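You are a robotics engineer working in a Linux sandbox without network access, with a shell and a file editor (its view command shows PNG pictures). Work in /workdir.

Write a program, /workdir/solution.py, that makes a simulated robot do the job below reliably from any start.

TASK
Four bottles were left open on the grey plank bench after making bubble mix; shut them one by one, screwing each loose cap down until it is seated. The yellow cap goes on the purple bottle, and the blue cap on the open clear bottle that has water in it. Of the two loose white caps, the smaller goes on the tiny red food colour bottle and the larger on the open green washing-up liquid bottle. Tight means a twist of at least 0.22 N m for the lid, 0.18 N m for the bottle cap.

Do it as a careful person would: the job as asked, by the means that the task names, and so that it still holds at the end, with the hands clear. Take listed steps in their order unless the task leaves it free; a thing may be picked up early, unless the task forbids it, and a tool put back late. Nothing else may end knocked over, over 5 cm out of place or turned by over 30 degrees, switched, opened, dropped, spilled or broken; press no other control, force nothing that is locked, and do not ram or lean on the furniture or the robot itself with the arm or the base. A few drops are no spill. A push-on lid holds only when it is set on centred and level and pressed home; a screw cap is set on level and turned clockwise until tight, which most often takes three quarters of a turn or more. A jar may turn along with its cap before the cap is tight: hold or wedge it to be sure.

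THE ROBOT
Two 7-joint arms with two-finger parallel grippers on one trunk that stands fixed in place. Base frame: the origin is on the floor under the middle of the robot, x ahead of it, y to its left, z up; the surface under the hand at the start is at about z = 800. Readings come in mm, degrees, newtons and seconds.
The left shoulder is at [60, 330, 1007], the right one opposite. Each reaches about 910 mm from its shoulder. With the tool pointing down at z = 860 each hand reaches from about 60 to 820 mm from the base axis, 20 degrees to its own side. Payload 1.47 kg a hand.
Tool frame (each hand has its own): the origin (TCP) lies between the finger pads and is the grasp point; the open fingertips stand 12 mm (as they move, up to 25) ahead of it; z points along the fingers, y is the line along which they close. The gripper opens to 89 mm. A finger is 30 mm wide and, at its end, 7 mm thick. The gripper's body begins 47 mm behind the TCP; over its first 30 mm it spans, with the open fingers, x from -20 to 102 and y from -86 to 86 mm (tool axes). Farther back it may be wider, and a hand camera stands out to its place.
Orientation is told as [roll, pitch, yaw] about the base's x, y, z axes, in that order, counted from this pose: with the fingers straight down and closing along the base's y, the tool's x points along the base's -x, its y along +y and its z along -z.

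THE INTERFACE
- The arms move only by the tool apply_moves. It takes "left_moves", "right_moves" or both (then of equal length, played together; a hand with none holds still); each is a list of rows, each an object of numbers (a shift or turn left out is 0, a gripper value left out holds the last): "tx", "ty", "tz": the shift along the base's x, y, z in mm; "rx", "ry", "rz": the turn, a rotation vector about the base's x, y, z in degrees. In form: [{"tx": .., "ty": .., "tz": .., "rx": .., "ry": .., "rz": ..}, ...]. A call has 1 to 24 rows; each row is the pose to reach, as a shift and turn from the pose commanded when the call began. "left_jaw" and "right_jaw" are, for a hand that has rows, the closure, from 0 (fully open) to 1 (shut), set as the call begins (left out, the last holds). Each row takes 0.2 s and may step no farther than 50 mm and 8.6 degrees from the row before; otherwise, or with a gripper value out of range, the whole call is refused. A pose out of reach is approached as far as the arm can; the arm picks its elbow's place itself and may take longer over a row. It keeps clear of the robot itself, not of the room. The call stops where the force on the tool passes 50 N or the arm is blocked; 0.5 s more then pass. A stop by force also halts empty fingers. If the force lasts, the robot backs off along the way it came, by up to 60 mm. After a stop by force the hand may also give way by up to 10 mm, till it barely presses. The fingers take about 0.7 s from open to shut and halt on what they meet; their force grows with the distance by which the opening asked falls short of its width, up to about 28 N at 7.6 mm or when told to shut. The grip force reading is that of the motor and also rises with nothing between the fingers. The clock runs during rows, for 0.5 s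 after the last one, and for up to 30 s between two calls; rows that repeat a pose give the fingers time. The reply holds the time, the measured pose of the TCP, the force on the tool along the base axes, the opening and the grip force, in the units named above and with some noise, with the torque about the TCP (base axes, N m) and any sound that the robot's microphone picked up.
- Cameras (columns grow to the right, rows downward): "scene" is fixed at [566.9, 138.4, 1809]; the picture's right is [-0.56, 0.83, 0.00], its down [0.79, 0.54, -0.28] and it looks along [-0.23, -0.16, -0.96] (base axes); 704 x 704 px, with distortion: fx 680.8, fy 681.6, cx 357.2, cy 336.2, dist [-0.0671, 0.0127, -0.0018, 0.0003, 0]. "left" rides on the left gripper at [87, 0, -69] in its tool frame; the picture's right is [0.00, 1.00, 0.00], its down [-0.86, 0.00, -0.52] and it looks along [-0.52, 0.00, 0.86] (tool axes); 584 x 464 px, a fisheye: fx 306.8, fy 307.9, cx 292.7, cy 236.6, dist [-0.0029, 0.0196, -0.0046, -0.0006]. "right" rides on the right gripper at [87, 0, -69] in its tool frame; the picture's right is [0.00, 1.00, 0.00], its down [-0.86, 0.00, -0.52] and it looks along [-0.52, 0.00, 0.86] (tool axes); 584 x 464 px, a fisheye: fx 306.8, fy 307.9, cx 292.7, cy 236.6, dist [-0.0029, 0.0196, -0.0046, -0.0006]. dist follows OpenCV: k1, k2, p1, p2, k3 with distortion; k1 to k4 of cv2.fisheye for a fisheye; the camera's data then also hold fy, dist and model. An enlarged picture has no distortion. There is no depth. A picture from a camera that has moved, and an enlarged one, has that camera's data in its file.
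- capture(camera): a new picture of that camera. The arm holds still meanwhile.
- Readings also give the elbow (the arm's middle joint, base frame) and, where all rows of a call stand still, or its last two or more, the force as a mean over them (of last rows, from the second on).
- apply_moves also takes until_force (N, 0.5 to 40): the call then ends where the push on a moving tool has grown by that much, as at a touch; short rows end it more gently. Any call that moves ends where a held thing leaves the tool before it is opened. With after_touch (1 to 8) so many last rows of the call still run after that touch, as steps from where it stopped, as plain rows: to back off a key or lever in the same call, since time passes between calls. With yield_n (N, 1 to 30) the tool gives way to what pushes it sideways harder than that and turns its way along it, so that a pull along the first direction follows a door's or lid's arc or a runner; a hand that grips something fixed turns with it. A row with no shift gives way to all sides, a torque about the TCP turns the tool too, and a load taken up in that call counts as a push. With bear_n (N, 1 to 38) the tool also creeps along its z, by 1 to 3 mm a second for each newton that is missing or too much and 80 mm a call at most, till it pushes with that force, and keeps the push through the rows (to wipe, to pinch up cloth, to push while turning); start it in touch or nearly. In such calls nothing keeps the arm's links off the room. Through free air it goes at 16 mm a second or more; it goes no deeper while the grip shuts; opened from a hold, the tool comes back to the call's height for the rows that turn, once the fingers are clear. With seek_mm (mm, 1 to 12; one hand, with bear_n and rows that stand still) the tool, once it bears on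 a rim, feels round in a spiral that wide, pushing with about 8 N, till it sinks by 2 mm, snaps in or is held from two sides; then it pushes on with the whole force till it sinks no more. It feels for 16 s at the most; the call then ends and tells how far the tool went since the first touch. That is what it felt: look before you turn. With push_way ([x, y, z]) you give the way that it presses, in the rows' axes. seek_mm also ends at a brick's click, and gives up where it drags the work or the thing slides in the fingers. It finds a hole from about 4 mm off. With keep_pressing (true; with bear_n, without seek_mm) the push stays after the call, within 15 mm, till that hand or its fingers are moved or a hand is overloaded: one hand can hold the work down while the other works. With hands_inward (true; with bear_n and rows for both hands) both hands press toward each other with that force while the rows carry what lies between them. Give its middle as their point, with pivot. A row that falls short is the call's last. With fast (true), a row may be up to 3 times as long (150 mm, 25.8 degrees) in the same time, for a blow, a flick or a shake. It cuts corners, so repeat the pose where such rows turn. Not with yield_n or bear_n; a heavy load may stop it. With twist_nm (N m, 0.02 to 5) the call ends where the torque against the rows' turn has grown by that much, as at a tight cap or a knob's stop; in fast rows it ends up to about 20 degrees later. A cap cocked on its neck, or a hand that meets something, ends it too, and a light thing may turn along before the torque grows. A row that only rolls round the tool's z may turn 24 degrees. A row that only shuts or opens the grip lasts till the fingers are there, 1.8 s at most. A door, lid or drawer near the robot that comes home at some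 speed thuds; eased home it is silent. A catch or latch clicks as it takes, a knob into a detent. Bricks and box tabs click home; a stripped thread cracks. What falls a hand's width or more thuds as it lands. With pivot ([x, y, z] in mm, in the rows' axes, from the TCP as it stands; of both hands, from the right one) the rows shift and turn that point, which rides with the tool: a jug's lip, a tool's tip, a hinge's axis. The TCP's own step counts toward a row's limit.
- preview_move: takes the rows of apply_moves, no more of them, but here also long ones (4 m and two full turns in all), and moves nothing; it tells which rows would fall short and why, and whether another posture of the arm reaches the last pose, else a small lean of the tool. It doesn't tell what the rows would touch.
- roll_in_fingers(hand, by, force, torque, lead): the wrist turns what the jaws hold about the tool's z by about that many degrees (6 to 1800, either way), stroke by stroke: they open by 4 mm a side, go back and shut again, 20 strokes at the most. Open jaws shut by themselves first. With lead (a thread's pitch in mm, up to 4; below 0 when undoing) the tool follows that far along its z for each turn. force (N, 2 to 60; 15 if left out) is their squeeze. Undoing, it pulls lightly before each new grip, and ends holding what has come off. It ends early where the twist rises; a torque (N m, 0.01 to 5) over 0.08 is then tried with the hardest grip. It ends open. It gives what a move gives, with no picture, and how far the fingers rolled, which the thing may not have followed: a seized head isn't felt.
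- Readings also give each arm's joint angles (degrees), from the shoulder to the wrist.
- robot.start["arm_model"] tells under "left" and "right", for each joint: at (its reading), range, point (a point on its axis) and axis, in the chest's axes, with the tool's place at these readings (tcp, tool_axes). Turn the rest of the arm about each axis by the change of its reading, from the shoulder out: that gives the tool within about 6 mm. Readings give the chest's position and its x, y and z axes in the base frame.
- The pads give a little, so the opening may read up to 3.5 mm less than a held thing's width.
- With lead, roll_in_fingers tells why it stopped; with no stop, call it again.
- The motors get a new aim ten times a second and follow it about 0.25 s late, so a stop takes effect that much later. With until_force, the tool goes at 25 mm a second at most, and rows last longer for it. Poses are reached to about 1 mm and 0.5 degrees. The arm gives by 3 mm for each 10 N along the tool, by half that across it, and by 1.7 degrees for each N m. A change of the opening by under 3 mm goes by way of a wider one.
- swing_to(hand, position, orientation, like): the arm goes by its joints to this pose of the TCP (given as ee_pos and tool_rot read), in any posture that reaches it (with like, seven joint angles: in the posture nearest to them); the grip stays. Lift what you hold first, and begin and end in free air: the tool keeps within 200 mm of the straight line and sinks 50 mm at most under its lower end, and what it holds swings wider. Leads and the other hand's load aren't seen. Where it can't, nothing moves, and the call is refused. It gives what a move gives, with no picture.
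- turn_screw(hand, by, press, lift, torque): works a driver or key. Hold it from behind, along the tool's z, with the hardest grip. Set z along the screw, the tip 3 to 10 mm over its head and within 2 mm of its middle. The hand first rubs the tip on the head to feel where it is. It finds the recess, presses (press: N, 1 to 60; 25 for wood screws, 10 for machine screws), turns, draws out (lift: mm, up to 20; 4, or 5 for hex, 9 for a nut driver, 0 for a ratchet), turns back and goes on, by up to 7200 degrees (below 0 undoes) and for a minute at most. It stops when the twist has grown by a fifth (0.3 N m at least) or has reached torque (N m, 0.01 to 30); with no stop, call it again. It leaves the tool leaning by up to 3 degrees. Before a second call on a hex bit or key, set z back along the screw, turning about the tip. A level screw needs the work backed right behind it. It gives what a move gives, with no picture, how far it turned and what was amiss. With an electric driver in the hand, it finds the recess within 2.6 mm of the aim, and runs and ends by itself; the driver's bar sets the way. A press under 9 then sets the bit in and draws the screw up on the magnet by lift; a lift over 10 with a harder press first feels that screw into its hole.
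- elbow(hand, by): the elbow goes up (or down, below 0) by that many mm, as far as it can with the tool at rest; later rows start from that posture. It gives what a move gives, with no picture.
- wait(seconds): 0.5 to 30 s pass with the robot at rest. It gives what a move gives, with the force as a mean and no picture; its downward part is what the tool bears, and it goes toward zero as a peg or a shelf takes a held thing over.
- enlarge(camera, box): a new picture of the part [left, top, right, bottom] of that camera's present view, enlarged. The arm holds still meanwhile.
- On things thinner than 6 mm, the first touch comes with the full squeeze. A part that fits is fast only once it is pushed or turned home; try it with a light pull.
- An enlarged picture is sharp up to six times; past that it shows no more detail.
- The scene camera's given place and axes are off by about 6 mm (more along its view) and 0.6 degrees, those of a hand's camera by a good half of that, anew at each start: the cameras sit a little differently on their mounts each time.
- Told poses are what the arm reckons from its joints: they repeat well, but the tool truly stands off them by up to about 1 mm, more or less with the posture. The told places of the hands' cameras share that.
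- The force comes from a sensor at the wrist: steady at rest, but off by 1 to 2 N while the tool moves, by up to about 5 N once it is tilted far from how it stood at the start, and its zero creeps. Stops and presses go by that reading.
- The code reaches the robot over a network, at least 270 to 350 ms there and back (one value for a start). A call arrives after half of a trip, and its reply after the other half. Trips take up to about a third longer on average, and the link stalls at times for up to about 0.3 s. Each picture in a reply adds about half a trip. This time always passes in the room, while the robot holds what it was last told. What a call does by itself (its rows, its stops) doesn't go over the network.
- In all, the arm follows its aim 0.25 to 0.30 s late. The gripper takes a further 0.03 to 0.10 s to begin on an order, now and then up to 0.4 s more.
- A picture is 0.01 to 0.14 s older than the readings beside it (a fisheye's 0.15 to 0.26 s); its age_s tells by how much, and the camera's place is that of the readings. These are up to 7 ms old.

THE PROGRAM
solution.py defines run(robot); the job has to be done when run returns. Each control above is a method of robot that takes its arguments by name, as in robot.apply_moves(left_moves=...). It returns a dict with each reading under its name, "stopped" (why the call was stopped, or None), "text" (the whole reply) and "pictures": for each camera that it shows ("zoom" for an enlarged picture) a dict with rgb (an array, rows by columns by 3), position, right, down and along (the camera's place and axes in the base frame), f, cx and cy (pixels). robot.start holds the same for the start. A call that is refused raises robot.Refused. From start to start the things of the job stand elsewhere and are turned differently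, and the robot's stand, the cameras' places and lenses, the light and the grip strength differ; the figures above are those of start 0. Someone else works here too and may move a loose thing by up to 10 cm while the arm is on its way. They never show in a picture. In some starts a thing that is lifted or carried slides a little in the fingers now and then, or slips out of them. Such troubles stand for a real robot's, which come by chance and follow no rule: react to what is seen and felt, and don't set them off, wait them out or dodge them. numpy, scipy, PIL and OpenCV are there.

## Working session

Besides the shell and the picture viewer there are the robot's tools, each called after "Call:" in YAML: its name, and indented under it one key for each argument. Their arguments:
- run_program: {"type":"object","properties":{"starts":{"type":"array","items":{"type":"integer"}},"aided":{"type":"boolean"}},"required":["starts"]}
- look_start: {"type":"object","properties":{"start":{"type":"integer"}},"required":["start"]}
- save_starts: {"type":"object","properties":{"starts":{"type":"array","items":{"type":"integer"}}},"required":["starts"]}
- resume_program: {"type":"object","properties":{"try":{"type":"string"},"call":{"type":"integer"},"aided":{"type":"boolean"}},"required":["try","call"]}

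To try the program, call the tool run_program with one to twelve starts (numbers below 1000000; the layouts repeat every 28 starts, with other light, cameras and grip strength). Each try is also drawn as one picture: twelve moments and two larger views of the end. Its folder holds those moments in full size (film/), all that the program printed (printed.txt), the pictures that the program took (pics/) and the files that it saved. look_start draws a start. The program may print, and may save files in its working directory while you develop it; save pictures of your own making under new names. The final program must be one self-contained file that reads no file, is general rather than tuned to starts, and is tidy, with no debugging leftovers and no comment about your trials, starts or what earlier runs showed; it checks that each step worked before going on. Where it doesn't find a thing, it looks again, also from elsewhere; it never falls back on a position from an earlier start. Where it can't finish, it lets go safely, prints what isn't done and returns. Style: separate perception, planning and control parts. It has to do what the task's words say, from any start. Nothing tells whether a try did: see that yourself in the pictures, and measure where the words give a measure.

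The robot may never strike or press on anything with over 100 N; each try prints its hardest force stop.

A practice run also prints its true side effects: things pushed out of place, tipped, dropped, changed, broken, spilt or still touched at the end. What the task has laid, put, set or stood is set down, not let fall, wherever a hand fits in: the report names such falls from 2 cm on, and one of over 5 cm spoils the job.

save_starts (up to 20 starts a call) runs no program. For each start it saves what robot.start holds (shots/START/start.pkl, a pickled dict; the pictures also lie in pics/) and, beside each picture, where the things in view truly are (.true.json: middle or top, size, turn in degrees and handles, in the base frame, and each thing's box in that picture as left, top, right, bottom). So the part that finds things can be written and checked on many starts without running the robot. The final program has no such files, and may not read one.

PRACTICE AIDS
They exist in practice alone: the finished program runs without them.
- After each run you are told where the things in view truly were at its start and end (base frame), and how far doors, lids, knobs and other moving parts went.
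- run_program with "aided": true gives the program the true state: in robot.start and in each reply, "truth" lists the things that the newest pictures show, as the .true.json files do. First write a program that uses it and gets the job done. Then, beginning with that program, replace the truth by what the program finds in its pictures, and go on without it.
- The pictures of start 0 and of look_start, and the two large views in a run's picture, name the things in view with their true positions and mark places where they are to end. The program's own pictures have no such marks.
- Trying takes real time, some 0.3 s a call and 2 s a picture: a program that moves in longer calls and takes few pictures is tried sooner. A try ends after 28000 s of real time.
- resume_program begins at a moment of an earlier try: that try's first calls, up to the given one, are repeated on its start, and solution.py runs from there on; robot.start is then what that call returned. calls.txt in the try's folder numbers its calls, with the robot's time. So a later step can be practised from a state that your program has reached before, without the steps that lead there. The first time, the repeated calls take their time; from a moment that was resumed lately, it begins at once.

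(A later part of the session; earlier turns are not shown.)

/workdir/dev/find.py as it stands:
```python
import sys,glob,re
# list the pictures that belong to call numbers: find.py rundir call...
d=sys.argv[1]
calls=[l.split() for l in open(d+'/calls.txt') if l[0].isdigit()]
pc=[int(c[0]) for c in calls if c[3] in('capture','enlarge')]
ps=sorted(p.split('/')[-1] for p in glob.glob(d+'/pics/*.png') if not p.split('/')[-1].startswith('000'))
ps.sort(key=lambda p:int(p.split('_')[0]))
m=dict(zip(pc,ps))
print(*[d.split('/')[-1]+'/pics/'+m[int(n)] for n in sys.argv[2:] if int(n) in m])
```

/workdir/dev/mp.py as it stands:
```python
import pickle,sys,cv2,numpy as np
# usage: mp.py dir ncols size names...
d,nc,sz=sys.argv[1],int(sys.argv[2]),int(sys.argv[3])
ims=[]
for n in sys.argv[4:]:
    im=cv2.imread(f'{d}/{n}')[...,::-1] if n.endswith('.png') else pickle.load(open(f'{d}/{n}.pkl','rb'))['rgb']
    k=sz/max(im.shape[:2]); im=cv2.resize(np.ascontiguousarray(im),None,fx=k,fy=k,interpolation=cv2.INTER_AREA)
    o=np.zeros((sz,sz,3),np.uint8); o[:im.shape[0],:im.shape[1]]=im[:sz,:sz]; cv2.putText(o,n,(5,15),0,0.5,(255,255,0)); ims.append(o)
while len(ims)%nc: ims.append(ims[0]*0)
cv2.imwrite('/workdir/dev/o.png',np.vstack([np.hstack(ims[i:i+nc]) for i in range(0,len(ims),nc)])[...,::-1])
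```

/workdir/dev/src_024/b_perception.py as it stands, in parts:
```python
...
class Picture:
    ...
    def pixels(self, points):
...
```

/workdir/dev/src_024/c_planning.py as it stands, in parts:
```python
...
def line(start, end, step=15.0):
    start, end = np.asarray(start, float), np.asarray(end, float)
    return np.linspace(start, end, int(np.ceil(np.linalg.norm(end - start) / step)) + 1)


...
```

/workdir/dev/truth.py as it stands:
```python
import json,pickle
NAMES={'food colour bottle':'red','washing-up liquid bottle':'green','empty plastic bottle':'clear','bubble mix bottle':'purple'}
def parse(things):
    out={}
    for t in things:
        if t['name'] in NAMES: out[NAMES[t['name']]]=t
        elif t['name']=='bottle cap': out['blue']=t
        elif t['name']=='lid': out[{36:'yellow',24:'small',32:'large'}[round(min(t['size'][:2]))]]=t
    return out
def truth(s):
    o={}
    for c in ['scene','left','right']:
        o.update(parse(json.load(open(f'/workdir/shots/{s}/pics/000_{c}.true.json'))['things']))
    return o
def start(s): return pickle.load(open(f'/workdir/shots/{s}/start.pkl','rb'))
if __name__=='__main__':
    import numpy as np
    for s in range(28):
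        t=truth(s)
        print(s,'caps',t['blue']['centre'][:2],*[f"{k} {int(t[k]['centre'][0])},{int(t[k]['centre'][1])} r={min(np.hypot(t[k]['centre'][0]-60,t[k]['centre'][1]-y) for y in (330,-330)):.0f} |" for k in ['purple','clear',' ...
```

```bash
cd /workdir && grep -l JUMP runs/*/log.txt | head -30; grep -h JUMP runs/0{1,20,21,22,23}*/log.txt | cut -c1-200 | head -20; sed -n '/PLAN set red/,/Setback/p' runs/025_start7/log.txt | head -20 | cut -c1-250; echo; grep -B14 -A8 STOPPED runs/025_start2/log.txt | cut -c1-250; P="$(python dev/find.py runs/025_start7 230 231 232 70 71) $(python dev/find.py runs/024_start26 776 766)"; echo $P; python dev/mp.py runs 4 400 $P
```

```text
runs/022_start24/log.txt
runs/022_start6/log.txt
runs/024_start13/log.txt
runs/024_start17/log.txt
runs/024_start19/log.txt
runs/024_start26/log.txt
[136 198s] JUMP red bottle [731.0, 217.0, 836.0] [1195.0, -212.0, 836.0] 0 hands [[798.9, -81.1, 847.9], [350.2, -478.8, 1109.5]]
[137 199s] JUMP red bottle [1195.0, -212.0, 836.0] [731.0, 217.0, 836.0] 0 hands [[799.9, -81.5, 848.6], [350.1, -478.8, 1109.5]]
[137 199s] JUMP small white cap [1195.0, -212.0, 868.0] [490.0, 10.0, 808.0] 0 hands [[799.9, -81.5, 848.6], [350.1, -478.8, 1109.5]]
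[137 199s] JUMP red bottle [731.0, 217.0, 836.0] [1195.0, -212.0, 836.0] 0 hands [[799.9, -81.5, 848.6], [350.1, -478.8, 1109.5]]
[138 200s] JUMP red bottle [1195.0, -212.0, 836.0] [731.0, 217.0, 836.0] 0 hands [[799.0, -81.1, 856.5], [350.3, -478.8, 1109.4]]
[138 200s] JUMP small white cap [1195.0, -212.0, 868.0] [490.0, 10.0, 808.0] 0 hands [[799.0, -81.1, 856.5], [350.3, -478.8, 1109.4]]
[138 200s] JUMP red bottle [731.0, 217.0, 836.0] [1195.0, -212.0, 836.0] 0 hands [[799.0, -81.1, 856.5], [350.3, -478.8, 1109.4]]
[139 204s] JUMP red bottle [1195.0, -212.0, 836.0] [731.0, 217.0, 836.0] 0 hands [[630.6, -141.8, 858.5], [350.2, -478.8, 1109.4]]
[139 204s] JUMP small white cap [1195.0, -212.0, 868.0] [490.0, 10.0, 808.0] 0 hands [[630.6, -141.8, 858.5], [350.2, -478.8, 1109.4]]
[571 814s] JUMP red bottle [732.0, 218.0, 836.0] [1195.0, -212.0, 836.0] 0 hands [[795.1, -81.1, 858.4], [350.0, -478.7, 1109.8]]
[572 816s] JUMP red bottle [1195.0, -212.0, 836.0] [732.0, 218.0, 836.0] 0 hands [[795.7, -80.7, 848.3], [349.9, -478.7, 1109.9]]
[572 816s] JUMP red bottle [732.0, 218.0, 836.0] [1195.0, -212.0, 836.0] 0 hands [[795.7, -80.7, 848.3], [349.9, -478.7, 1109.9]]
[573 817s] JUMP red bottle [1195.0, -212.0, 836.0] [732.0, 218.0, 836.0] 0 hands [[794.8, -80.5, 848.3], [349.9, -478.7, 1109.9]]
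[573 817s] JUMP red bottle [732.0, 218.0, 836.0] [1195.0, -212.0, 836.0] 0 hands [[794.8, -80.5, 848.3], [349.9, -478.7, 1109.9]]
[574 818s] JUMP red bottle [1195.0, -212.0, 836.0] [732.0, 218.0, 836.0] 0 hands [[794.8, -80.5, 848.3], [349.9, -478.7, 1109.9]]
[574 818s] JUMP red bottle [732.0, 218.0, 836.0] [1195.0, -212.0, 836.0] 0 hands [[794.8, -80.5, 848.3], [349.9, -478.7, 1109.9]]
[575 820s] JUMP red bottle [1195.0, -212.0, 836.0] [732.0, 218.0, 836.0] 0 hands [[753.5, -89.3, 859.4], [349.9, -478.7, 1109.8]]
[371 542s] JUMP green bottle [559.0, 35.0, 882.0] [559.0, 36.0, 945.0] 0 hands [[558.9, 36.3, 1044.9], [350.2, -478.7, 1110.0]]
[372 546s] JUMP green bottle [559.0, 36.0, 945.0] [512.0, 477.0, 946.0] 0 hands [[511.2, 477.3, 1045.2], [350.1, -478.8, 1110.0]]
[389 579s] JUMP green bottle [512.0, 477.0, 947.0] [441.0, 201.0, 946.0] 0 hands [[440.8, 200.9, 1045.5], [350.4, -478.4, 1110.2]]
[202 301s] PLAN set red bottle left -40 -56 [ 64.1 -105.9]
[208 308s] sight red bottle (([570. , 84.4]), 0.83) [567.8 83.8] <red [570.  84. 836.] y-112.0 t0>
[211 312s] sight red bottle (([568.3, 82.7]), 0.83) [570.  84.4] <red [570.  84. 836.] y-112.0 t0>
[211 312s] neck [([569.3, 83.8]), ([568.9, 83.4])]
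[218 320s] sight small white cap (([438.9,  9.3]), 0.91) [439.3  9.8] <whi [440.  10. 808.] y-90.0 t0>
[222 324s] held 0.62 [ 0.1 0.8 21.7] [439.2  9.1 829.7] 23.2 <whi [439.   9. 808.] y-90.0 t1>
[230 333s] sight red bottle (([568.9, 83.4]), 0.83) [568.3 82.7] <red [570.  84. 836.] y-112.0 t0>
[232 333s] held 0.36 [ 0.1 0.8 22.5] [568.6 82.4 954.8] 23.2 <whi [569.  82. 933.] y-105.0 t1>
[232 333s] Setback: the small white cap does not sit level in the fingers.
[245 356s] PLAN set red bottle left -41 14 [ 64.1 -105.9]
[251 364s] sight red bottle (([569.5, 83.6]), 0.84) [568.9 83.4] <red [570.  84. 836.] y-112.0 t0>
[254 368s] sight red bottle (([569. , 83.5]), 0.82) [569.5 83.6] <red [570.  84. 836.] y-112.0 t0>
[254 368s] neck [([569.4, 83.6]), ([569.1, 83.5])]
[261 376s] sight small white cap (([438.8, -3.4]), 0.93) [439.6 -3.2] <whi [440.  -3. 808.] y-91.0 t0>
[265 380s] held 0.64 [ 1.  1.6 21.3] [439.2 -3.2 829.3] 23.2 <whi [440.  -4. 808.] y-91.0 t0>
[273 389s] sight red bottle (([569.4, 83.5]), 0.82) [569.  83.5] <red [570.  84. 836.] y-112.0 t0>
[275 389s] held 0.64 [ 1.  1.6 21.3] [569.1 83.1 954.8] 23.2 <whi [570.  83. 934.] y-35.0 t1>
[277 394s] contact [ 0.4 -0.1 -0.1] [0.4 0.2] [-0.3 -0.1 1.1] <whi [569.  85. 881.] y-35.0 t1> <red [570.  84. 836.] y-112.0 t0>
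[280 398s] contact [-1.1 -0. -0.2] [-1.1 -0.3] [-0.2 -0.5 1.2] <whi [568.  85. 881.] y-35.0 t1> <red [570.  84. 836.] y-112.0 t0>
[283 402s] contact [-0.4 1. -0.2] [-0.2 -1.1] [ 0.3 -0.1 0.8] <whi [569.  86. 881.] y-35.0 t1> <red [570.  84. 837.] y-112.0 t0>

[308 455s] neck [([634.6, 47.3]), ([634.9, 47.4])]
[314 462s] sight large white cap (([390.2, 199.8]), 0.9) [390.6 199.4] <whi [390. 200. 808.] y-90.0 t0>
[318 467s] held 0.76 [ 0.7 -0.1 21. ] [390. 199.8 829. ] 31.7 <whi [390. 200. 808.] y-90.0 t0>
[326 475s] sight green bottle (([634.5, 47.4]), 0.73) [635.  47.5] <gre [634.  48. 881.] y17.0 t0>
[328 475s] held 0.52 [ 0.7 -0.1 20.5] [ 635.1  47.2 1045.1] 31.7 <whi [ 635.   47. 1024.] y-94.0 t0>
[332 481s] held 0.63 [ 0.7 -0.1 21.5] [633.5 47.8 982.9] 31.7 <whi [634.  48. 962.] y-94.0 t0>
[332 481s] contact [-0.4 0.3 -9.6] [-0.5 -0. ] [-0.1 0.6 0.5] <whi [634.  48. 962.] y-94.0 t0> <gre [634.  48. 882.] y17.0 t0>
[336 485s] sight green bottle (([633.6, 48.4]), 0.7) [634.1 47.6] <gre [634.  49. 881.] y17.0 t0> <whi [634.  49. 961.] y-94.0 t0>
[339 491s] PLAN screw green bottle right -36.0 [633.6 48.4] [ 63.8 -106.2]
[345 499s] sight green bottle (([633.3, 49. ]), 0.91) [633.6 48.4] <gre [634.  49. 881.] y17.0 t0> <whi [634.  49. 961.] y-94.0 t0>
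[349 506s] holding 55.1 11.6 [-2.3 -3.9 -2.7] <gre [634.  49. 881.] y17.0 t0>
[354 512s] sight green bottle (([634.1, 47.7]), 0.74) [633.3 49. ] <gre [634.  49. 881.] y17.0 t0> <whi [634.  49. 961.] y-94.0 t0>
[356 516s] regrip 31.3 [-0.7 0.3 0.2] 0.01
[357 522s] turn 170 0.02 False 17.0 [-1.7 1.1 4.7] 0.58 <whi [634.  49. 960.] y96.0 t0> <gre [634.  49. 881.] y17.0 t0>
[360 528s] STOPPED apply_moves stopped in row 6 (left hand): the arm was blocked (arm near the other arm); the commanded pose is now the measured one
[360 528s] Setback: the left hand was stopped: stopped in row 6 (left hand): the arm was blocked (arm near the other arm); the commanded pose is now the measured one.
[360 528s] state <pur [ 492. -239.  866.] y69.0 t0> <cle [498. -18. 892.] y134.0 t0> <red [576. 209. 836.] y-21.0 t0> <gre [634.  49. 881.] y17.0 t0> <yel [ 492. -239.  929.] y-63.0 t0> <blu [498. -18. 979.] y-177.0 t0> <whi [576. 209. 869.] y-14.0 t
[367 542s] PLAN screw green bottle right -42.0 [633.3 49. ] [ 63.9 -106.1]
[373 550s] sight green bottle (([632.5, 50.4]), 0.85) [633.3 49. ] <gre [634.  49. 881.] y17.0 t0> <whi [634.  49. 960.] y96.0 t0>
[377 557s] holding 55.4 13.3 [-1.7 -3.7 -2.3] <gre [634.  49. 882.] y17.0 t0>
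[382 563s] sight green bottle (([635. , 49.3]), 0.72) [632.5 50.4] <gre [634.  49. 882.] y17.0 t0> <whi [634.  49. 960.] y96.0 t0>
[384 567s] regrip 31.3 [-0.9 0.6 0.3] 0.01
[385 572s] turn 248 -0.11 True 18.1 [-0.4 0.2 -0.3] 0.76 <whi [634.  49. 959.] y18.0 t0> <gre [634.  49. 882.] y17.0 t0>
025_start7/pics/257_zoom.png 025_start7/pics/258_left.png 025_start7/pics/259_zoom.png 025_start7/pics/082_left.png 025_start7/pics/083_zoom.png 024_start26/pics/810_zoom.png 024_start26/pics/800_zoom.pnggrep: runs/01*/log.txt: No such file or directory
grep: runs/020*/log.txt: No such file or directory
grep: runs/021*/log.txt: No such file or directory
```

View /workdir/dev/o.png

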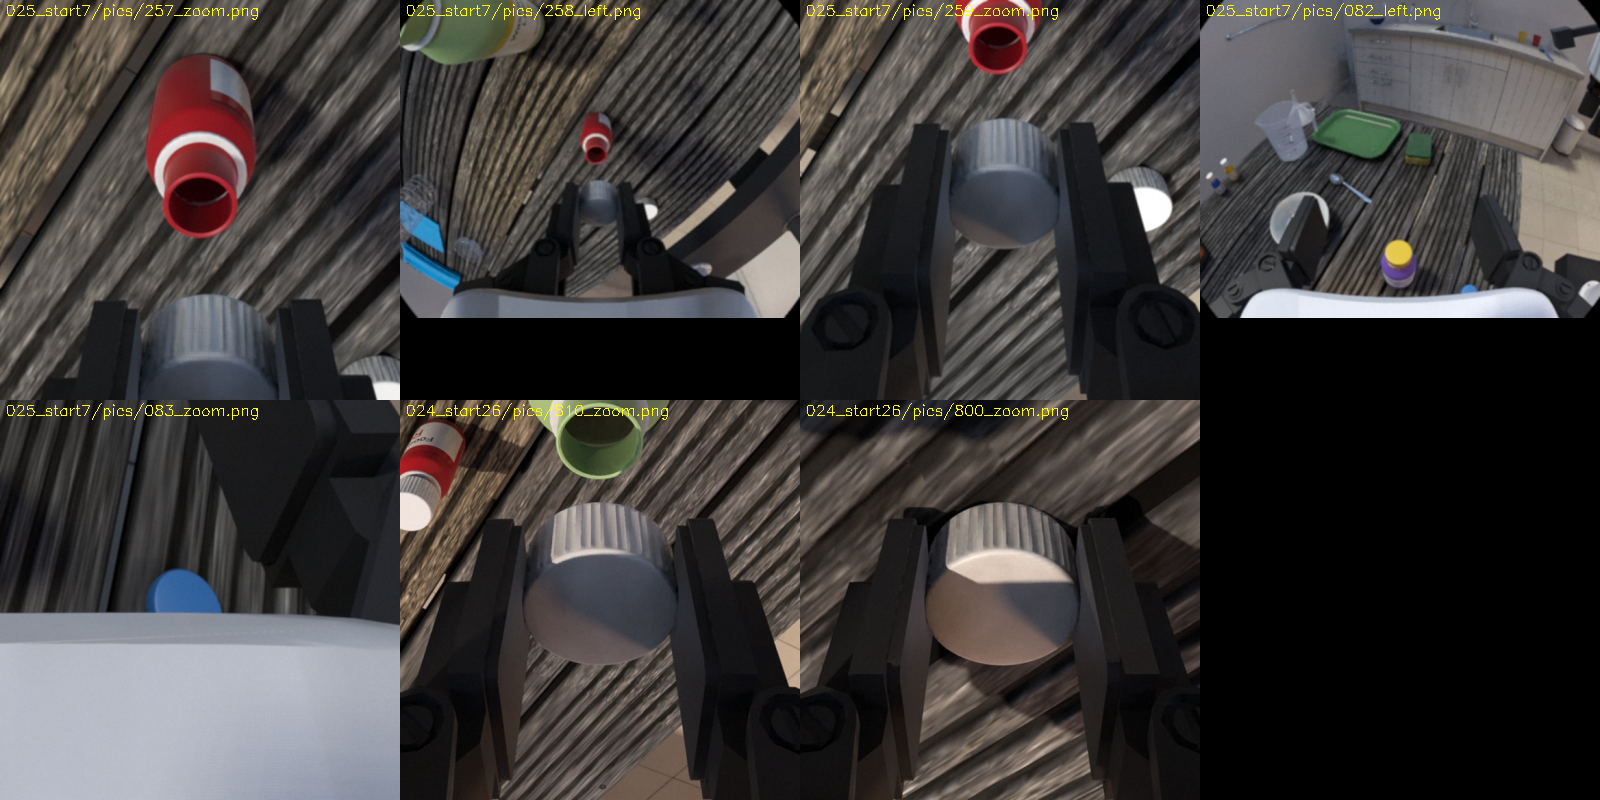

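```bash
cd /workdir && for d in runs/025_* runs/024_start{17,19,26}; do echo == $d; awk '/PLAN set clear/{f=1} f&&/PLAN (screw|room|back)/{f=0} f' $d/log.txt | grep -E "PLAN|sight|neck|held|contact" | cut -c1-170; done
```

```text
== runs/025_start1
[145 218s] PLAN set clear bottle right 35 30 [120.1 -49.9]
[151 224s] sight clear bottle (([599.1, -19.1]), 0.71) [597.6 -18.5] <cle [600. -19. 892.] y95.0 t0>
[154 228s] sight clear bottle (([599.6, -19.5]), 0.68) [599.1 -19.1] <cle [600. -19. 892.] y95.0 t0>
[154 228s] neck [([599.2, -19.2]), ([599.4, -19.4])]
[160 235s] sight blue cap (([ 439.2, -230.5]), 0.89) [ 440. -230.6] <blu [ 440. -230.  807.] y-90.0 t0>
[164 239s] held 0.8 [ 0.5 0.1 20.1] [ 439.3 -230.2 827.1] 30.0 <blu [ 440. -230.  807.] y-90.0 t0>
[172 248s] sight clear bottle (([599.7, -19.4]), 0.67) [599.6 -19.5] <cle [600. -19. 892.] y95.0 t0>
[174 248s] held 0.71 [ 0.5 0.1 20.1] [ 599.6 -19.6 1066.2] 30.0 <blu [ 600.  -19. 1046.] y-94.0 t0>
[176 253s] contact [ 0.1 -0.2 -0.7] [-0.  0.2] [0.8 0.2 0.1] <blu [599. -19. 990.] y-94.0 t0> <cle [600. -19. 892.] y95.0 t0>
[179 257s] contact [-0.5 0.2 -0.2] [-0.4 -0.4] [ 0.4 -0.1 0.7] <blu [599. -18. 991.] y-94.0 t0> <cle [600. -19. 892.] y95.0 t0>
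[182 261s] contact [ 0.9 1.5 -0.2] [ 1.5 -0.8] [ 0.3 -0.2 0.8] <blu [600. -17. 991.] y-94.0 t0> <cle [600. -19. 892.] y95.0 t0>
[185 265s] contact [ 1.  0.4 -0.4] [1. 0.2] [0.4 0. 0.9] <blu [600. -18. 991.] y-94.0 t0> <cle [600. -19. 892.] y95.0 t0>
[188 268s] contact [-1.2 -1.2 -0.1] [-1.7 0.4] [ 0.1 -0.4 1. ] <blu [598. -20. 991.] y-94.0 t0> <cle [600. -19. 892.] y95.0 t0>
[191 272s] contact [ 0.5 0.9 -0.1] [ 0.9 -0.5] [ 0.2 -0.1 1.2] <blu [600. -18. 991.] y-94.0 t0> <cle [600. -19. 892.] y95.0 t0>
[196 277s] held 0.69 [ 0.5 0.1 19.6] [ 599.8 -20.2 1001.8] 30.0 <blu [600. -20. 982.] y-94.0 t0>
[196 277s] contact [ 0.5 -0.7 -8.8] [0.2 0.8] [0.6 0.3 0.3] <blu [600. -20. 982.] y-94.0 t0> <cle [600. -20. 892.] y95.0 t0>
[200 280s] sight clear bottle (([600.7, -20.2]), 0.77) [600.2 -20.1] <cle [600. -20. 892.] y95.0 t0> <blu [600. -20. 982.] y-94.0 t0>
== runs/025_start13
[108 162s] PLAN set clear bottle right 115 26 [116.4 -53.6]
[114 169s] sight clear bottle (([604.6, -60.8]), 0.67) [604.3 -60.4] <cle [605. -60. 892.] y68.0 t0>
[117 173s] sight clear bottle (([603.8, -60.7]), 0.63) [604.6 -60.8] <cle [605. -60. 892.] y68.0 t0>
[117 173s] neck [([604.5, -60.8]), ([604. , -60.7])]
[123 181s] sight blue cap (([ 439.2, -231.2]), 0.85) [ 439.1 -230.2] <blu [ 440. -230.  807.] y-90.0 t0>
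[127 186s] held 0.69 [ 0.6 -0.2 20. ] [ 439.4 -231.3 827. ] 30.4 <blu [ 439. -230.  807.] y-90.0 t0>
[135 195s] sight clear bottle (([604., -61.]), 0.65) [603.8 -60.7] <cle [605. -60. 892.] y68.0 t0>
[137 195s] held 0.64 [ 0.6 -0.2 18.5] [ 603.9 -60.4 1065.6] 30.4 <blu [ 604.  -60. 1046.] y-179.0 t0>
[139 201s] contact [ 0.3 -0.1 1.4] [0.2 0.2] [0.4 0.6 0. ] <blu [604. -61. 991.] y-179.0 t0> <cle [605. -60. 892.] y68.0 t0>
[142 205s] contact [-0.3 -0.1 1.5] [-0.3 -0.1] [0. 0.3 0.2] <blu [604. -61. 991.] y-179.0 t0> <cle [605. -60. 892.] y68.0 t0>
[145 209s] contact [-0.1 0.9 1.4] [ 0.3 -0.9] [0.2 0.3 0.3] <blu [604. -60. 991.] y-179.0 t0> <cle [605. -60. 892.] y68.0 t0>
[148 212s] contact [ 0.7 -1.  1.4] [0.2 1.2] [0.2 0.6 0.5] <blu [604. -62. 991.] y-179.0 t0> <cle [605. -60. 892.] y68.0 t0>
[151 217s] contact [-1.2 -1.3 1.4] [-1.6 0.6] [0.1 0.2 0.2] <blu [603. -62. 991.] y-179.0 t0> <cle [605. -60. 892.] y68.0 t0>
[156 221s] held 0.61 [ 0.6 -0.2 18.2] [ 604.5 -60.5 1001.8] 30.4 <blu [605. -60. 982.] y-179.0 t0>
[156 221s] contact [ 1.  0.9 -7.4] [ 1.2 -0.4] [ 0.5 -0.2 0.7] <blu [605. -60. 982.] y-179.0 t0> <cle [605. -60. 892.] y68.0 t0>
[160 225s] sight clear bottle (([604.2, -60.9]), 0.79) [605. -60.1] <cle [605. -60. 892.] y68.0 t0> <blu [605. -60. 982.] y-179.0 t0>
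== runs/025_start16
[154 232s] PLAN set clear bottle right 6 20 [109.8 -60.2]
[160 238s] sight clear bottle (([ 638.9, -124.8]), 0.58) [ 637.6 -122.6] <cle [ 637. -123.  892.] y-108.0 t0>
[163 242s] sight clear bottle (([ 637.4, -124.1]), 0.6) [ 638.9 -124.8] <cle [ 637. -123.  892.] y-108.0 t0>
[163 242s] neck [([ 638.4, -124.4]), ([ 638. , -124.4])]
[168 248s] sight blue cap (([ 489.6, -280.4]), 0.88) [ 490.2 -284.1] <blu [ 490. -280.  807.] y-90.0 t0>
[172 252s] held 0.7 [-0. -0.3 20. ] [ 489.6 -280.7 827. ] 30.1 <blu [ 490. -280.  807.] y-90.0 t0>
[180 260s] sight clear bottle (([ 638.5, -124.1]), 0.6) [ 637.4 -124.1] <cle [ 637. -123.  892.] y-108.0 t0>
[182 260s] held 0.73 [-0. -0.3 18.2] [ 637.5 -123.8 1066.6] 30.1 <blu [ 638. -124. 1048.] y-79.0 t1>
[184 266s] contact [-0.  0.  0.6] [-0. -0.1] [-1.  0.3 0. ] <blu [ 639. -124.  991.] y-79.0 t1> <cle [ 637. -123.  892.] y-108.0 t0>
[187 270s] contact [ 0.5 -1.3 0.3] [0. 1.3] [-0.3 -0.2 0.6] <blu [ 639. -125.  991.] y-79.0 t1> <cle [ 637. -123.  892.] y-108.0 t0>
[190 273s] contact [ 0.8 -0.3 0.4] [0.6 0.5] [-0.5 -0.3 0.5] <blu [ 639. -124.  991.] y-79.0 t1> <cle [ 637. -123.  892.] y-108.0 t0>
[193 277s] contact [-0.3 -0.4 0.6] [-0.4 0.2] [-0.4 -0.3 0.2] <blu [ 638. -124.  991.] y-79.0 t1> <cle [ 637. -123.  892.] y-108.0 t0>
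[196 281s] contact [0.1 0.9 0.4] [ 0.4 -0.9] [-0.4 0.1 0.2] <blu [ 639. -123.  991.] y-79.0 t1> <cle [ 637. -123.  892.] y-108.0 t0>
[199 285s] contact [-0.7 0.  0.5] [-0.7 -0.3] [-0.5 0.1 0.1] <blu [ 638. -124.  991.] y-79.0 t1> <cle [ 637. -123.  892.] y-108.0 t0>
[202 289s] contact [1.3 1. 0.5] [ 1.5 -0.6] [-0.4 0.1 -0.1] <blu [ 640. -123.  991.] y-79.0 t1> <cle [ 637. -123.  892.] y-108.0 t0>
[207 293s] held 0.7 [-0. -0.3 18.7] [ 636.9 -123.2 1000.6] 30.1 <blu [ 637. -123.  982.] y-80.0 t0>
[207 293s] contact [-1.6 1. -9.2] [-1.2 -1.6] [ 0.1 -0.4 -0.4] <blu [ 637. -123.  982.] y-80.0 t0> <cle [ 637. -123.  892.] y-108.0 t0>
[211 297s] sight clear bottle (([ 638.4, -124.3]), 0.84) [ 636.8 -123.1] <cle [ 638. -123.  892.] y-108.0 t0> <blu [ 638. -123.  982.] y-80.0 t0>
== runs/025_start2
[111 163s] PLAN set clear bottle right 127 35 [125.3 -44.7]
[117 170s] sight clear bottle (([498.5, -18.6]), 0.66) [497.9 -19.4] <cle [498. -18. 892.] y136.0 t0>
[120 174s] sight clear bottle (([498.4, -19.2]), 0.65) [498.5 -18.6] <cle [498. -18. 892.] y136.0 t0>
[120 174s] neck [([498.5, -18.7]), ([498.4, -19. ])]
[126 182s] sight blue cap (([ 390.2, -231.5]), 0.93) [ 390.5 -230.5] <blu [ 390. -230.  807.] y-90.0 t0>
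[130 186s] held 0.73 [ 0.5 0.1 20.1] [ 389.7 -231.5 827.1] 29.9 <blu [ 390. -230.  807.] y-90.0 t0>
[138 196s] sight clear bottle (([498.6, -18.6]), 0.64) [498.4 -19.2] <cle [498. -18. 892.] y136.0 t0>
[140 196s] held 0.69 [ 0.5 0.1 21.3] [ 499.2 -19.2 1066.6] 29.9 <blu [ 500.  -18. 1047.] y179.0 t0>
[142 201s] contact [ 0.4 -0.4 -1.3] [0.1 0.5] [-0.1 0.3 0. ] <blu [500. -18. 991.] y179.0 t0> <cle [498. -18. 892.] y136.0 t0>
[147 206s] held 0.72 [ 0.5 0.1 21.8] [ 497.4 -18.8 1001.8] 29.9 <blu [499. -18. 982.] y180.0 t0>
[147 206s] contact [ -0.8  0.1 -11. ] [-0.6 -0.5] [-0.5 -0.1 0. ] <blu [499. -18. 982.] y180.0 t0> <cle [498. -18. 892.] y137.0 t0>
[151 210s] sight clear bottle (([499.1, -18.4]), 0.77) [497.8 -18.6] <cle [498. -18. 892.] y137.0 t0> <blu [498. -18. 982.] y180.0 t0>
== runs/025_start27
[106 152s] PLAN set clear bottle right 25 25 [114.6 -55.4]
[112 158s] sight clear bottle (([570.4, -94. ]), 0.66) [570.2 -96.1] <cle [571. -95. 892.] y112.0 t0>
[115 162s] sight clear bottle (([570.4, -94.5]), 0.65) [570.4 -94. ] <cle [571. -95. 892.] y112.0 t0>
[115 162s] neck [([570.4, -94.1]), ([570.4, -94.3])]
[121 168s] sight blue cap (([ 389.3, -180.3]), 0.94) [ 389.3 -179.2] <blu [ 390. -180.  807.] y-90.0 t0>
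[125 172s] held 0.77 [ 0.9 0.6 20.2] [ 389.3 -180.5 827.2] 30.4 <blu [ 390. -181.  807.] y-90.0 t0>
[133 180s] sight clear bottle (([570.7, -94.1]), 0.66) [570.4 -94.5] <cle [571. -95. 892.] y112.0 t0>
[135 180s] held 0.64 [ 0.9 0.6 19.9] [ 570.3 -94.5 1065.4] 30.4 <blu [ 572.  -95. 1046.] y-93.0 t0>
[139 186s] held 0.63 [ 0.9 0.6 20.2] [ 569.8 -93.7 1001.5] 30.4 <blu [571. -95. 982.] y-93.0 t0>
[139 186s] contact [ 0.1 0.2 -9.7] [ 0.2 -0.2] [ 0. -0.6 0.9] <blu [571. -95. 982.] y-93.0 t0> <cle [571. -95. 892.] y112.0 t0>
[143 190s] sight clear bottle (([570.9, -94.1]), 0.76) [570.8 -93.9] <cle [571. -95. 892.] y112.0 t0> <blu [571. -95. 982.] y-93.0 t0>
== runs/025_start5
[109 162s] PLAN set clear bottle right 93 21 [111.1 -58.9]
[115 168s] sight clear bottle (([ 577.5, -130.7]), 0.66) [ 576.9 -130.1] <cle [ 577. -131.  892.] y-53.0 t0>
[118 172s] sight clear bottle (([ 578.1, -131.6]), 0.56) [ 577.5 -130.7] <cle [ 577. -131.  892.] y-53.0 t0>
[118 172s] neck [([ 577.6, -130.9]), ([ 577.9, -131.4])]
[124 180s] sight blue cap (([ 490.4, -230.9]), 0.87) [ 491.5 -228.9] <blu [ 490. -230.  807.] y-90.0 t0>
[128 184s] held 0.64 [ 0.8 -0.2 20.4] [ 490.2 -230.6 827.4] 30.5 <blu [ 490. -230.  807.] y-90.0 t0>
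[136 193s] sight clear bottle (([ 577.7, -130.9]), 0.52) [ 578.1 -131.6] <cle [ 577. -131.  892.] y-53.0 t0>
[138 193s] held 0.66 [ 0.8 -0.2 21.4] [ 578.2 -131.3 1065.8] 30.5 <blu [ 579. -132. 1046.] y-162.0 t0>
[140 198s] contact [ 0.7 -0. -1.1] [0.7 0.3] [0.1 0. 0.6] <blu [ 579. -132.  991.] y-162.0 t0> <cle [ 577. -131.  892.] y-53.0 t0>
[143 202s] contact [-0.6 -0.4 -1. ] [-0.7 0.2] [ 0. -0.1 0.9] <blu [ 577. -132.  991.] y-162.0 t0> <cle [ 577. -131.  892.] y-53.0 t0>
[148 206s] held 0.64 [ 0.8 -0.2 21.9] [ 576.3 -130.3 1002.1] 30.5 <blu [ 577. -131.  982.] y-162.0 t0>
[148 206s] contact [ -0.8  1. -10.8] [-0.3 -1.2] [-0.3 -0.3 0.7] <blu [ 577. -131.  982.] y-162.0 t0> <cle [ 577. -131.  892.] y-53.0 t0>
[152 210s] sight clear bottle (([ 577.8, -130.5]), 0.77) [ 576.9 -129.9] <cle [ 577. -131.  892.] y-53.0 t0> <blu [ 577. -131.  982.] y-162.0 t0>
== runs/025_start6
[115 172s] PLAN set clear bottle right 15 25 [114.5 -55.5]
[121 180s] sight clear bottle (([635.5, -68.9]), 0.67) [636.1 -67.6] <cle [634. -68. 892.] y93.0 t0>
[124 184s] sight clear bottle (([634.8, -68.3]), 0.65) [635.5 -68.9] <cle [634. -68. 892.] y93.0 t0>
[124 184s] neck [([635.4, -68.7]), ([635. , -68.4])]
[129 191s] sight blue cap (([ 440.3, -230.2]), 0.94) [ 441.2 -230.9] <blu [ 440. -230.  807.] y-90.0 t0>
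[133 195s] held 0.79 [-0.6 -0.6 19.9] [ 440.5 -230.4 826.9] 29.9 <blu [ 440. -230.  807.] y-90.0 t0>
[141 204s] sight clear bottle (([635.2, -68.4]), 0.64) [634.8 -68.3] <cle [634. -68. 892.] y93.0 t0>
[143 204s] held 0.69 [-0.6 -0.6 20.4] [ 635.  -68.3 1065.9] 29.9 <blu [ 634.  -68. 1046.] y-80.0 t0>
[145 209s] contact [ 0.1 -0.1 -0.5] [0. 0.1] [-0.2 -0.1 0.8] <blu [635. -69. 991.] y-80.0 t0> <cle [634. -68. 892.] y93.0 t0>
[148 213s] contact [-0.3 0.8 -0.5] [ 0.1 -0.9] [-0.2 0.  0.4] <blu [635. -68. 991.] y-80.0 t0> <cle [634. -68. 892.] y93.0 t0>
[151 217s] contact [-0.4 0.1 -0.5] [-0.3 -0.3] [-0.1 0.  0.5] <blu [635. -68. 991.] y-80.0 t0> <cle [634. -68. 892.] y93.0 t0>
[154 221s] contact [ 0.2 0.3 -0.7] [ 0.3 -0.2] [-0.2 -0.1 0.6] <blu [636. -68. 991.] y-80.0 t0> <cle [634. -68. 892.] y93.0 t0>
[157 225s] contact [-0.2 -0.5 -0.4] [-0.4 0.4] [ 0. -0.2 0.6] <blu [635. -69. 991.] y-80.0 t0> <cle [634. -68. 892.] y93.0 t0>
[160 229s] contact [ 0.8 -1.4 -0.7] [0.1 1.6] [-0.4 -0.1 0.7] <blu [636. -70. 991.] y-80.0 t0> <cle [634. -68. 892.] y93.0 t0>
[163 233s] contact [ 1.4 -0.2 -0.5] [1.1 0.8] [ 0. -0.2 0.8] <blu [637. -69. 991.] y-80.0 t0> <cle [634. -68. 892.] y93.0 t0>
[166 237s] contact [ 0.9 1. -0.5] [ 1.2 -0.5] [ 0. -0.2 0.8] <blu [636. -68. 991.] y-80.0 t0> <cle [634. -68. 892.] y93.0 t0>
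[169 241s] contact [-0.9 -0.2 -0.4] [-0.9 -0.2] [-0.2 0.  0.3] <blu [634. -69. 991.] y-80.0 t0> <cle [634. -68. 892.] y93.0 t0>
[172 245s] contact [-1. -0.9 -0.5] [-1.3 0.4] [-0.1 -0.2 0.5] <blu [634. -69. 991.] y-80.0 t0> <cle [634. -68. 892.] y93.0 t0>
[177 249s] held 0.61 [-0.6 -0.6 19.9] [ 634.9 -67.9 1001.9] 29.9 <blu [634. -68. 982.] y-79.0 t0>
[177 249s] contact [-1.1 0.8 -9. ] [-0.7 -1.2] [ 0. -0.1 0.4] <blu [634. -68. 982.] y-79.0 t0> <cle [634. -68. 892.] y93.0 t0>
[181 253s] sight clear bottle (([635.3, -68.1]), 0.83) [634.1 -67.6] <cle [634. -68. 892.] y94.0 t0> <blu [634. -68. 982.] y-79.0 t0>
== runs/025_start7
[113 166s] PLAN set clear bottle right 38 24 [113.7 -56.3]
[119 173s] sight clear bottle (([637.2, -79.8]), 0.67) [635.3 -78.2] <cle [638. -80. 892.] y159.0 t0>
[122 177s] sight clear bottle (([637.3, -79.3]), 0.71) [637.2 -79.8] <cle [638. -80. 892.] y159.0 t0>
[122 177s] neck [([637.2, -79.7]), ([637.3, -79.4])]
[127 184s] sight blue cap (([ 439.7, -280. ]), 0.91) [ 440. -277.9] <blu [ 440. -280.  807.] y-90.0 t0>
[131 188s] held 0.68 [ 0.6 -0.9 20.1] [ 439.6 -279.9 827.1] 30.0 <blu [ 439. -279.  807.] y-90.0 t0>
[139 198s] sight clear bottle (([637.3, -79.6]), 0.65) [637.3 -79.3] <cle [638. -80. 892.] y159.0 t0>
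[141 198s] held 0.55 [ 0.6 -0.9 20.6] [ 637.4 -78.6 1066.1] 30.0 <blu [ 638.  -79. 1046.] y-104.0 t0>
[143 204s] contact [-0.7 0.5 -0.3] [-0.4 -0.7] [0.1 0.3 0.1] <blu [637. -80. 991.] y-104.0 t0> <cle [638. -80. 892.] y159.0 t0>
[146 208s] contact [ 0.2 -0.6 -0.5] [-0.1 0.6] [-0.2 0.1 0.6] <blu [638. -81. 991.] y-104.0 t0> <cle [638. -80. 892.] y159.0 t0>
[151 212s] held 0.55 [ 0.6 -0.9 21.6] [ 637.7 -80.1 1002.3] 30.0 <blu [638. -80. 982.] y-103.0 t0>
[151 212s] contact [ 0.6  0.5 -10.3] [ 0.8 -0.2] [-0.3 0.  0.7] <blu [638. -80. 982.] y-103.0 t0> <cle [638. -80. 892.] y160.0 t0>
[155 216s] sight clear bottle (([637.4, -79.5]), 0.78) [637.9 -79.1] <cle [638. -80. 892.] y160.0 t0> <blu [638. -80. 982.] y-104.0 t0>
== runs/024_start17
[263 377s] PLAN set clear bottle right 125 23 [112.8 -57.2]
[269 383s] sight clear bottle (([ 574.1, -115.2]), 0.69) [ 574.3 -114. ] <cle [ 575. -115.  892.] y158.0 t0>
[273 388s] sight clear bottle (([ 573.9, -115.3]), 0.69) [ 574.1 -115.2] <cle [ 575. -115.  892.] y158.0 t0>
[273 388s] neck [([ 574.1, -115.3]), ([ 573.9, -115.3])]
[280 396s] sight blue cap (([ 439.2, -231.2]), 0.91) [ 439.5 -230.1] <blu [ 440. -230.  807.] y-90.0 t0>
[284 401s] held 0.75 [ 0.3 -1.2 19.7] [ 439. -231.  826.7] 30.1 <blu [ 439. -231.  807.] y-90.0 t0>
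[292 409s] sight clear bottle (([ 574.3, -115.4]), 0.67) [ 573.9 -115.3] <cle [ 575. -115.  892.] y158.0 t0>
[299 419s] held 0.15 [ 0.3 -1.2 8.2] [ 488.8 -115.2 1044.5] 0.0 <blu [ 518. -117.  807.] y152.0 t0>
[322 457s] PLAN set clear bottle right 145 53 [112.9 -57.1]
[328 464s] sight clear bottle (([600.4, -97.8]), 0.68) [606. -99.3] <cle [601. -97. 892.] y159.0 t0>
[332 468s] sight clear bottle (([600.2, -97.9]), 0.69) [600.4 -97.8] <cle [601. -97. 892.] y159.0 t0>
[332 468s] neck [([600.4, -97.8]), ([600.3, -97.9])]
[339 477s] sight blue cap (([ 516.8, -117.8]), 0.9) [ 516.3 -117.3] <blu [ 518. -117.  807.] y152.0 t0>
[343 481s] held 0.75 [ 0.7 -1.1 19.8] [ 516.7 -118.4 826.8] 30.1 <blu [ 517. -118.  807.] y152.0 t0>
[351 489s] sight clear bottle (([600.4, -98. ]), 0.68) [600.2 -97.9] <cle [601. -97. 892.] y159.0 t0>
[353 489s] held 0.56 [ 0.7 -1.1 14. ] [ 600.5 -97.3 1066.1] 30.1 <blu [ 601.  -97. 1051.] y63.0 t1>
[355 494s] contact [-0.1 0.2 1.8] [ 0.1 -0.2] [-0.1 -0.3 0.3] <blu [601. -99. 991.] y63.0 t1> <cle [601. -97. 892.] y159.0 t0>
[358 498s] contact [ 0.5 -0.2 1.5] [0.1 0.5] [-0.6 -0.5 0.3] <blu [602. -99. 991.] y63.0 t1> <cle [601. -97. 892.] y159.0 t0>
[361 502s] contact [-0.6 -1.3 1.7] [-1.4 0.3] [-0.7 -0.4 0.4] <blu [ 601. -100.  991.] y63.0 t1> <cle [601. -97. 892.] y159.0 t0>
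[364 506s] contact [-1.3 -0.2 1.5] [-1. -0.9] [-0.2 -0.8 0.1] <blu [600. -99. 991.] y63.0 t1> <cle [601. -97. 892.] y159.0 t0>
[369 510s] held 0.66 [ 0.7 -1.1 14. ] [602.2 -98.3 997.5] 30.1 <blu [603. -98. 982.] y63.0 t1>
[369 510s] contact [ 1.4 0.9 -7.5] [1.6 0.5] [-0.7 -0.3 0.2] <blu [603. -98. 982.] y63.0 t1> <cle [602. -99. 892.] y160.0 t1>
[373 513s] sight clear bottle (([ 599.9, -100.2]), 0.8) [601.8 -97.1] <cle [ 601. -100.  892.] y159.0 t0> <blu [ 601. -100.  982.] y63.0 t0>
== runs/024_start19
[206 288s] PLAN set clear bottle right 34 29 [118.5 -51.5]
[212 294s] sight clear bottle (([586.8, -47. ]), 0.62) [587.4 -43.1] <cle [587. -46. 892.] y40.0 t0>
[216 300s] sight clear bottle (([587. , -46.4]), 0.61) [586.8 -47. ] <cle [587. -46. 892.] y40.0 t0>
[216 300s] neck [([586.9, -46.9]), ([587. , -46.5])]
[221 305s] sight blue cap (([ 386. , -182.6]), 0.9) [ 386.2 -182.4] <blu [ 387. -181.  807.] y-90.0 t0>
[225 309s] held 0.79 [-0.2 0.8 20.4] [ 386.3 -182.7 827.4] 30.1 <blu [ 387. -182.  807.] y-90.0 t0>
[233 317s] sight clear bottle (([586.8, -46.6]), 0.61) [587. -46.4] <cle [587. -46. 892.] y40.0 t0>
[240 326s] held 0.21 [-0.2 0.8 7.1] [ 439.4 -45.8 1045.3] 0.0 <blu [418. -56. 807.] y-23.0 t180>
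[245 332s] PLAN tip blue cap right 37 [430.4 -52.7] -78 [-0. -0. -1.]
[251 340s] sight blue cap (([416.4, -57.9]), 0.87) [417.9 -57.3] <blu [418. -56. 807.] y-23.0 t180>
[278 386s] PLAN set clear bottle right 37 -2 [118.3 -51.7]
[284 394s] sight clear bottle (([586.8, -46.8]), 0.64) [586.8 -46.6] <cle [587. -46. 892.] y40.0 t0>
[287 398s] sight clear bottle (([586.8, -46.2]), 0.62) [586.8 -46.8] <cle [587. -46. 892.] y40.0 t0>
[287 398s] neck [([586.8, -46.8]), ([586.8, -46.3])]
[293 404s] sight blue cap (([429.5, -52.8]), 0.86) [430.4 -52.1] <blu [430. -51. 807.] y164.0 t0>
[297 408s] held 0.78 [-0.1 0.4 19.8] [429.4 -53.2 826.8] 30.1 <blu [431. -52. 807.] y164.0 t0>
[305 416s] sight clear bottle (([586.6, -46.7]), 0.63) [586.8 -46.2] <cle [587. -46. 892.] y40.0 t0>
[307 416s] held 0.6 [-0.1 0.4 21.1] [ 586.6 -46.3 1066.2] 30.1 <blu [ 589.  -46. 1046.] y125.0 t0>
[309 421s] contact [-0.2 0.4 -1.3] [-0.2 -0.4] [-0.4 -0.5 0.7] <blu [588. -46. 991.] y125.0 t0> <cle [587. -46. 892.] y40.0 t0>
[312 425s] contact [ 0.7 -0.6 -1.4] [0.7 0.6] [-0.4 -0.7 0.7] <blu [589. -47. 991.] y125.0 t0> <cle [587. -46. 892.] y40.0 t0>
[315 428s] contact [-1.3 -0.1 -1.2] [-1.3 0.2] [-0.5 -0.5 0.7] <blu [587. -47. 991.] y125.0 t0> <cle [587. -46. 892.] y40.0 t0>
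[318 432s] contact [-0.3 -1.3 -1.4] [-0.2 1.3] [-0.5 -0.6 0.7] <blu [588. -48. 991.] y125.0 t0> <cle [587. -46. 892.] y40.0 t0>
[321 436s] contact [ 0.7 0.5 -1.5] [ 0.7 -0.5] [-0.6 -0.5 0.4] <blu [589. -46. 991.] y125.0 t0> <cle [587. -46. 892.] y40.0 t0>
[324 439s] contact [-0.2 1.5 -1.4] [-0.2 -1.5] [-0.5 -0.6 0.6] <blu [588. -45. 991.] y125.0 t0> <cle [587. -46. 892.] y40.0 t0>
[329 444s] held 0.62 [-0.1 0.4 20.8] [ 585.9 -45.4 1001.5] 30.1 <blu [588. -45. 982.] y124.0 t0>
[329 444s] contact [ -0.9  0.9 -10.3] [-0.9 -0.9] [-0.9 -0.3 0.4] <blu [588. -45. 982.] y124.0 t0> <cle [588. -45. 892.] y40.0 t0>
[333 447s] sight clear bottle (([586.9, -46. ]), 0.67) [585.8 -45.8] <cle [587. -45. 892.] y40.0 t0> <blu [587. -45. 982.] y124.0 t0>
== runs/024_start26
[191 261s] PLAN set clear bottle right 15 25 [115.1 -54.9]
[197 267s] sight clear bottle (([ 537.2, -107.8]), 0.66) [ 537.5 -107. ] <cle [ 537. -107.  892.] y-135.0 t0>
[201 272s] sight clear bottle (([ 537.1, -108. ]), 0.65) [ 537.2 -107.8] <cle [ 537. -107.  892.] y-135.0 t0>
[201 272s] neck [([ 537.2, -107.8]), ([ 537.1, -108. ])]
[207 279s] sight blue cap (([ 431.5, -232.2]), 0.82) [ 432.1 -232.4] <blu [ 432. -232.  807.] y-84.0 t0>
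[211 283s] held 0.77 [-1.1 0.1 20.2] [ 432.5 -231.8 827.2] 29.9 <blu [ 432. -232.  807.] y-85.0 t0>
[219 292s] sight clear bottle (([ 537.6, -107.6]), 0.62) [ 537.1 -108. ] <cle [ 537. -107.  892.] y-135.0 t0>
[226 301s] held 0.15 [-1.1 0.1 7.2] [ 489.7 -108.3 1045.4] 0.0 <blu [471. -79. 807.] y-157.0 t180>
[283 390s] PLAN set clear bottle right 32 -7 [112.6 -57.4]
[289 398s] sight clear bottle (([628.7, -96.5]), 0.66) [627. -94.6] <cle [628. -96. 892.] y-135.0 t0>
[292 402s] sight clear bottle (([628.5, -97. ]), 0.65) [628.7 -96.5] <cle [628. -96. 892.] y-135.0 t0>
[292 402s] neck [([628.7, -96.6]), ([628.5, -96.9])]
[298 408s] sight blue cap (([481.6, -62.4]), 0.92) [482.3 -62.3] <blu [482. -62. 807.] y108.0 t0>
[302 412s] held 0.84 [ 0.1 0.8 20. ] [481.7 -62.6 827. ] 29.9 <blu [482. -62. 807.] y109.0 t0>
[310 420s] sight clear bottle (([628.8, -96.8]), 0.63) [628.5 -97. ] <cle [628. -96. 892.] y-135.0 t0>
[312 420s] held 0.71 [ 0.1 0.8 21.3] [ 628.4 -97.1 1066.1] 29.9 <blu [ 629.  -97. 1046.] y69.0 t0>
[314 425s] contact [ 0.5 -0.1 -1.4] [0.5 0.1] [-0.8 0.4 0.8] <blu [630. -96. 991.] y69.0 t0> <cle [628. -96. 892.] y-135.0 t0>
[319 429s] held 0.58 [ 0.1 0.8 20.3] [ 628.3 -95.5 1001.6] 29.9 <blu [629. -95. 982.] y69.0 t0>
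[319 429s] contact [-0.4 0.5 -9.6] [-0.5 -0.4] [-1.3 0.5 0.2] <blu [629. -95. 982.] y69.0 t0> <cle [629. -95. 892.] y-135.0 t0>
[323 432s] sight clear bottle (([628.9, -95.5]), 0.83) [628.4 -96.3] <cle [628. -95. 892.] y-134.0 t0> <blu [628. -95. 982.] y69.0 t0>
```

```bash
cd /workdir && cat dev/load.py; ls runs/025_start13/pics | head -8; cat > dev/t22.py <<'E'
import sys,json,subprocess,re,glob,cv2,numpy as np
sys.path.insert(0,'dev')
src=''.join(open(f).read() for f in sorted(glob.glob('src/[a-f]_*.py'))); exec(src)
def pic(d,call):
    p='runs/'+subprocess.check_output(['python','dev/find.py',d,str(call)]).decode().strip()
    j=json.load(open(p[:-4]+'.json')); j['rgb']=cv2.imread(p)[...,::-1].copy(); return j
ims=[]
for d,calls in [('runs/025_start13',(127,137,156)),('runs/025_start2',(130,140,147)),('runs/024_start19',(297,307,329))]:
    row=[]
    for c in calls:
        j=pic(d,c); w=pic(d,c-1)
        # warp to a common tool-fixed view: use wide camera axes
        P=Picture('right',j,{'right':np.zeros(6)}); W=Picture('right',w,{'right':np.zeros(6)})
        pos,ax=W.told
        n=500; u,v=np.meshgrid(np.linspace(-.22,.22,n),np.linspace(.02,.46,n))
        pts=pos+100*np.dstack([u,v,np.ones_like(u)])@ax.T
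        px=P.pixels(pts).astype(np.float32)
        im=cv2.remap(j['rgb'],px[...,0],px[...,1],cv2.INTER_LINEAR)
        im=np.clip(im*1.5,0,255).astype(np.uint8)
        for y in range(0,n,50): cv2.line(im,(240,y),(260,y),(255,255,0))
        row.append(im)
    ims.append(np.hstack(row))
cv2.imwrite('dev/o.png',np.vstack(ims)[...,::-1])
E
python dev/t22.py
```

```text
import sys,time,pickle,json; sys.path.insert(0,'/workdir/dev')
from truth import *
import glob
exec(''.join(open(f).read() for f in sorted(glob.glob('/workdir/src/[a-f]_*.py'))))
KEY={'purple':BOTTLES[0],'clear':BOTTLES[1],'red':BOTTLES[2],'green':BOTTLES[3],'yellow':CAPS[0],'blue':CAPS[1],'small':CAPS[2],'large':CAPS[3]}
def places_of(s):
    t=truth(s); P={KEY[k]:np.array(v['centre'][:2]) for k,v in t.items()}
    P.setdefault(CAPS[2],P[CAPS[1]]+[0,290]); P.setdefault(CAPS[3],P[CAPS[1]]+[0,430]); return P
def zero(): return {c:np.zeros(6) for c in ('scene','left','right')}
np.set_printoptions(precision=2,suppress=True,linewidth=200)
def load_pic(path,mounts=None,camera=None):
    d=json.load(open(path+'.json')); d={k:(np.array(v) if isinstance(v,list) else v) for k,v in d.items()}
    d['rgb']=np.ascontiguousarray(cv2.imread(path+'.png')[...,::-1])
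    return Picture(camera or path.split('_')[-1].replace('zoom','scene'),d,mounts or zero())
000_left.json
000_left.png
000_right.json
000_right.png
000_scene.json
000_scene.png
004_scene.json
004_scene.png
```

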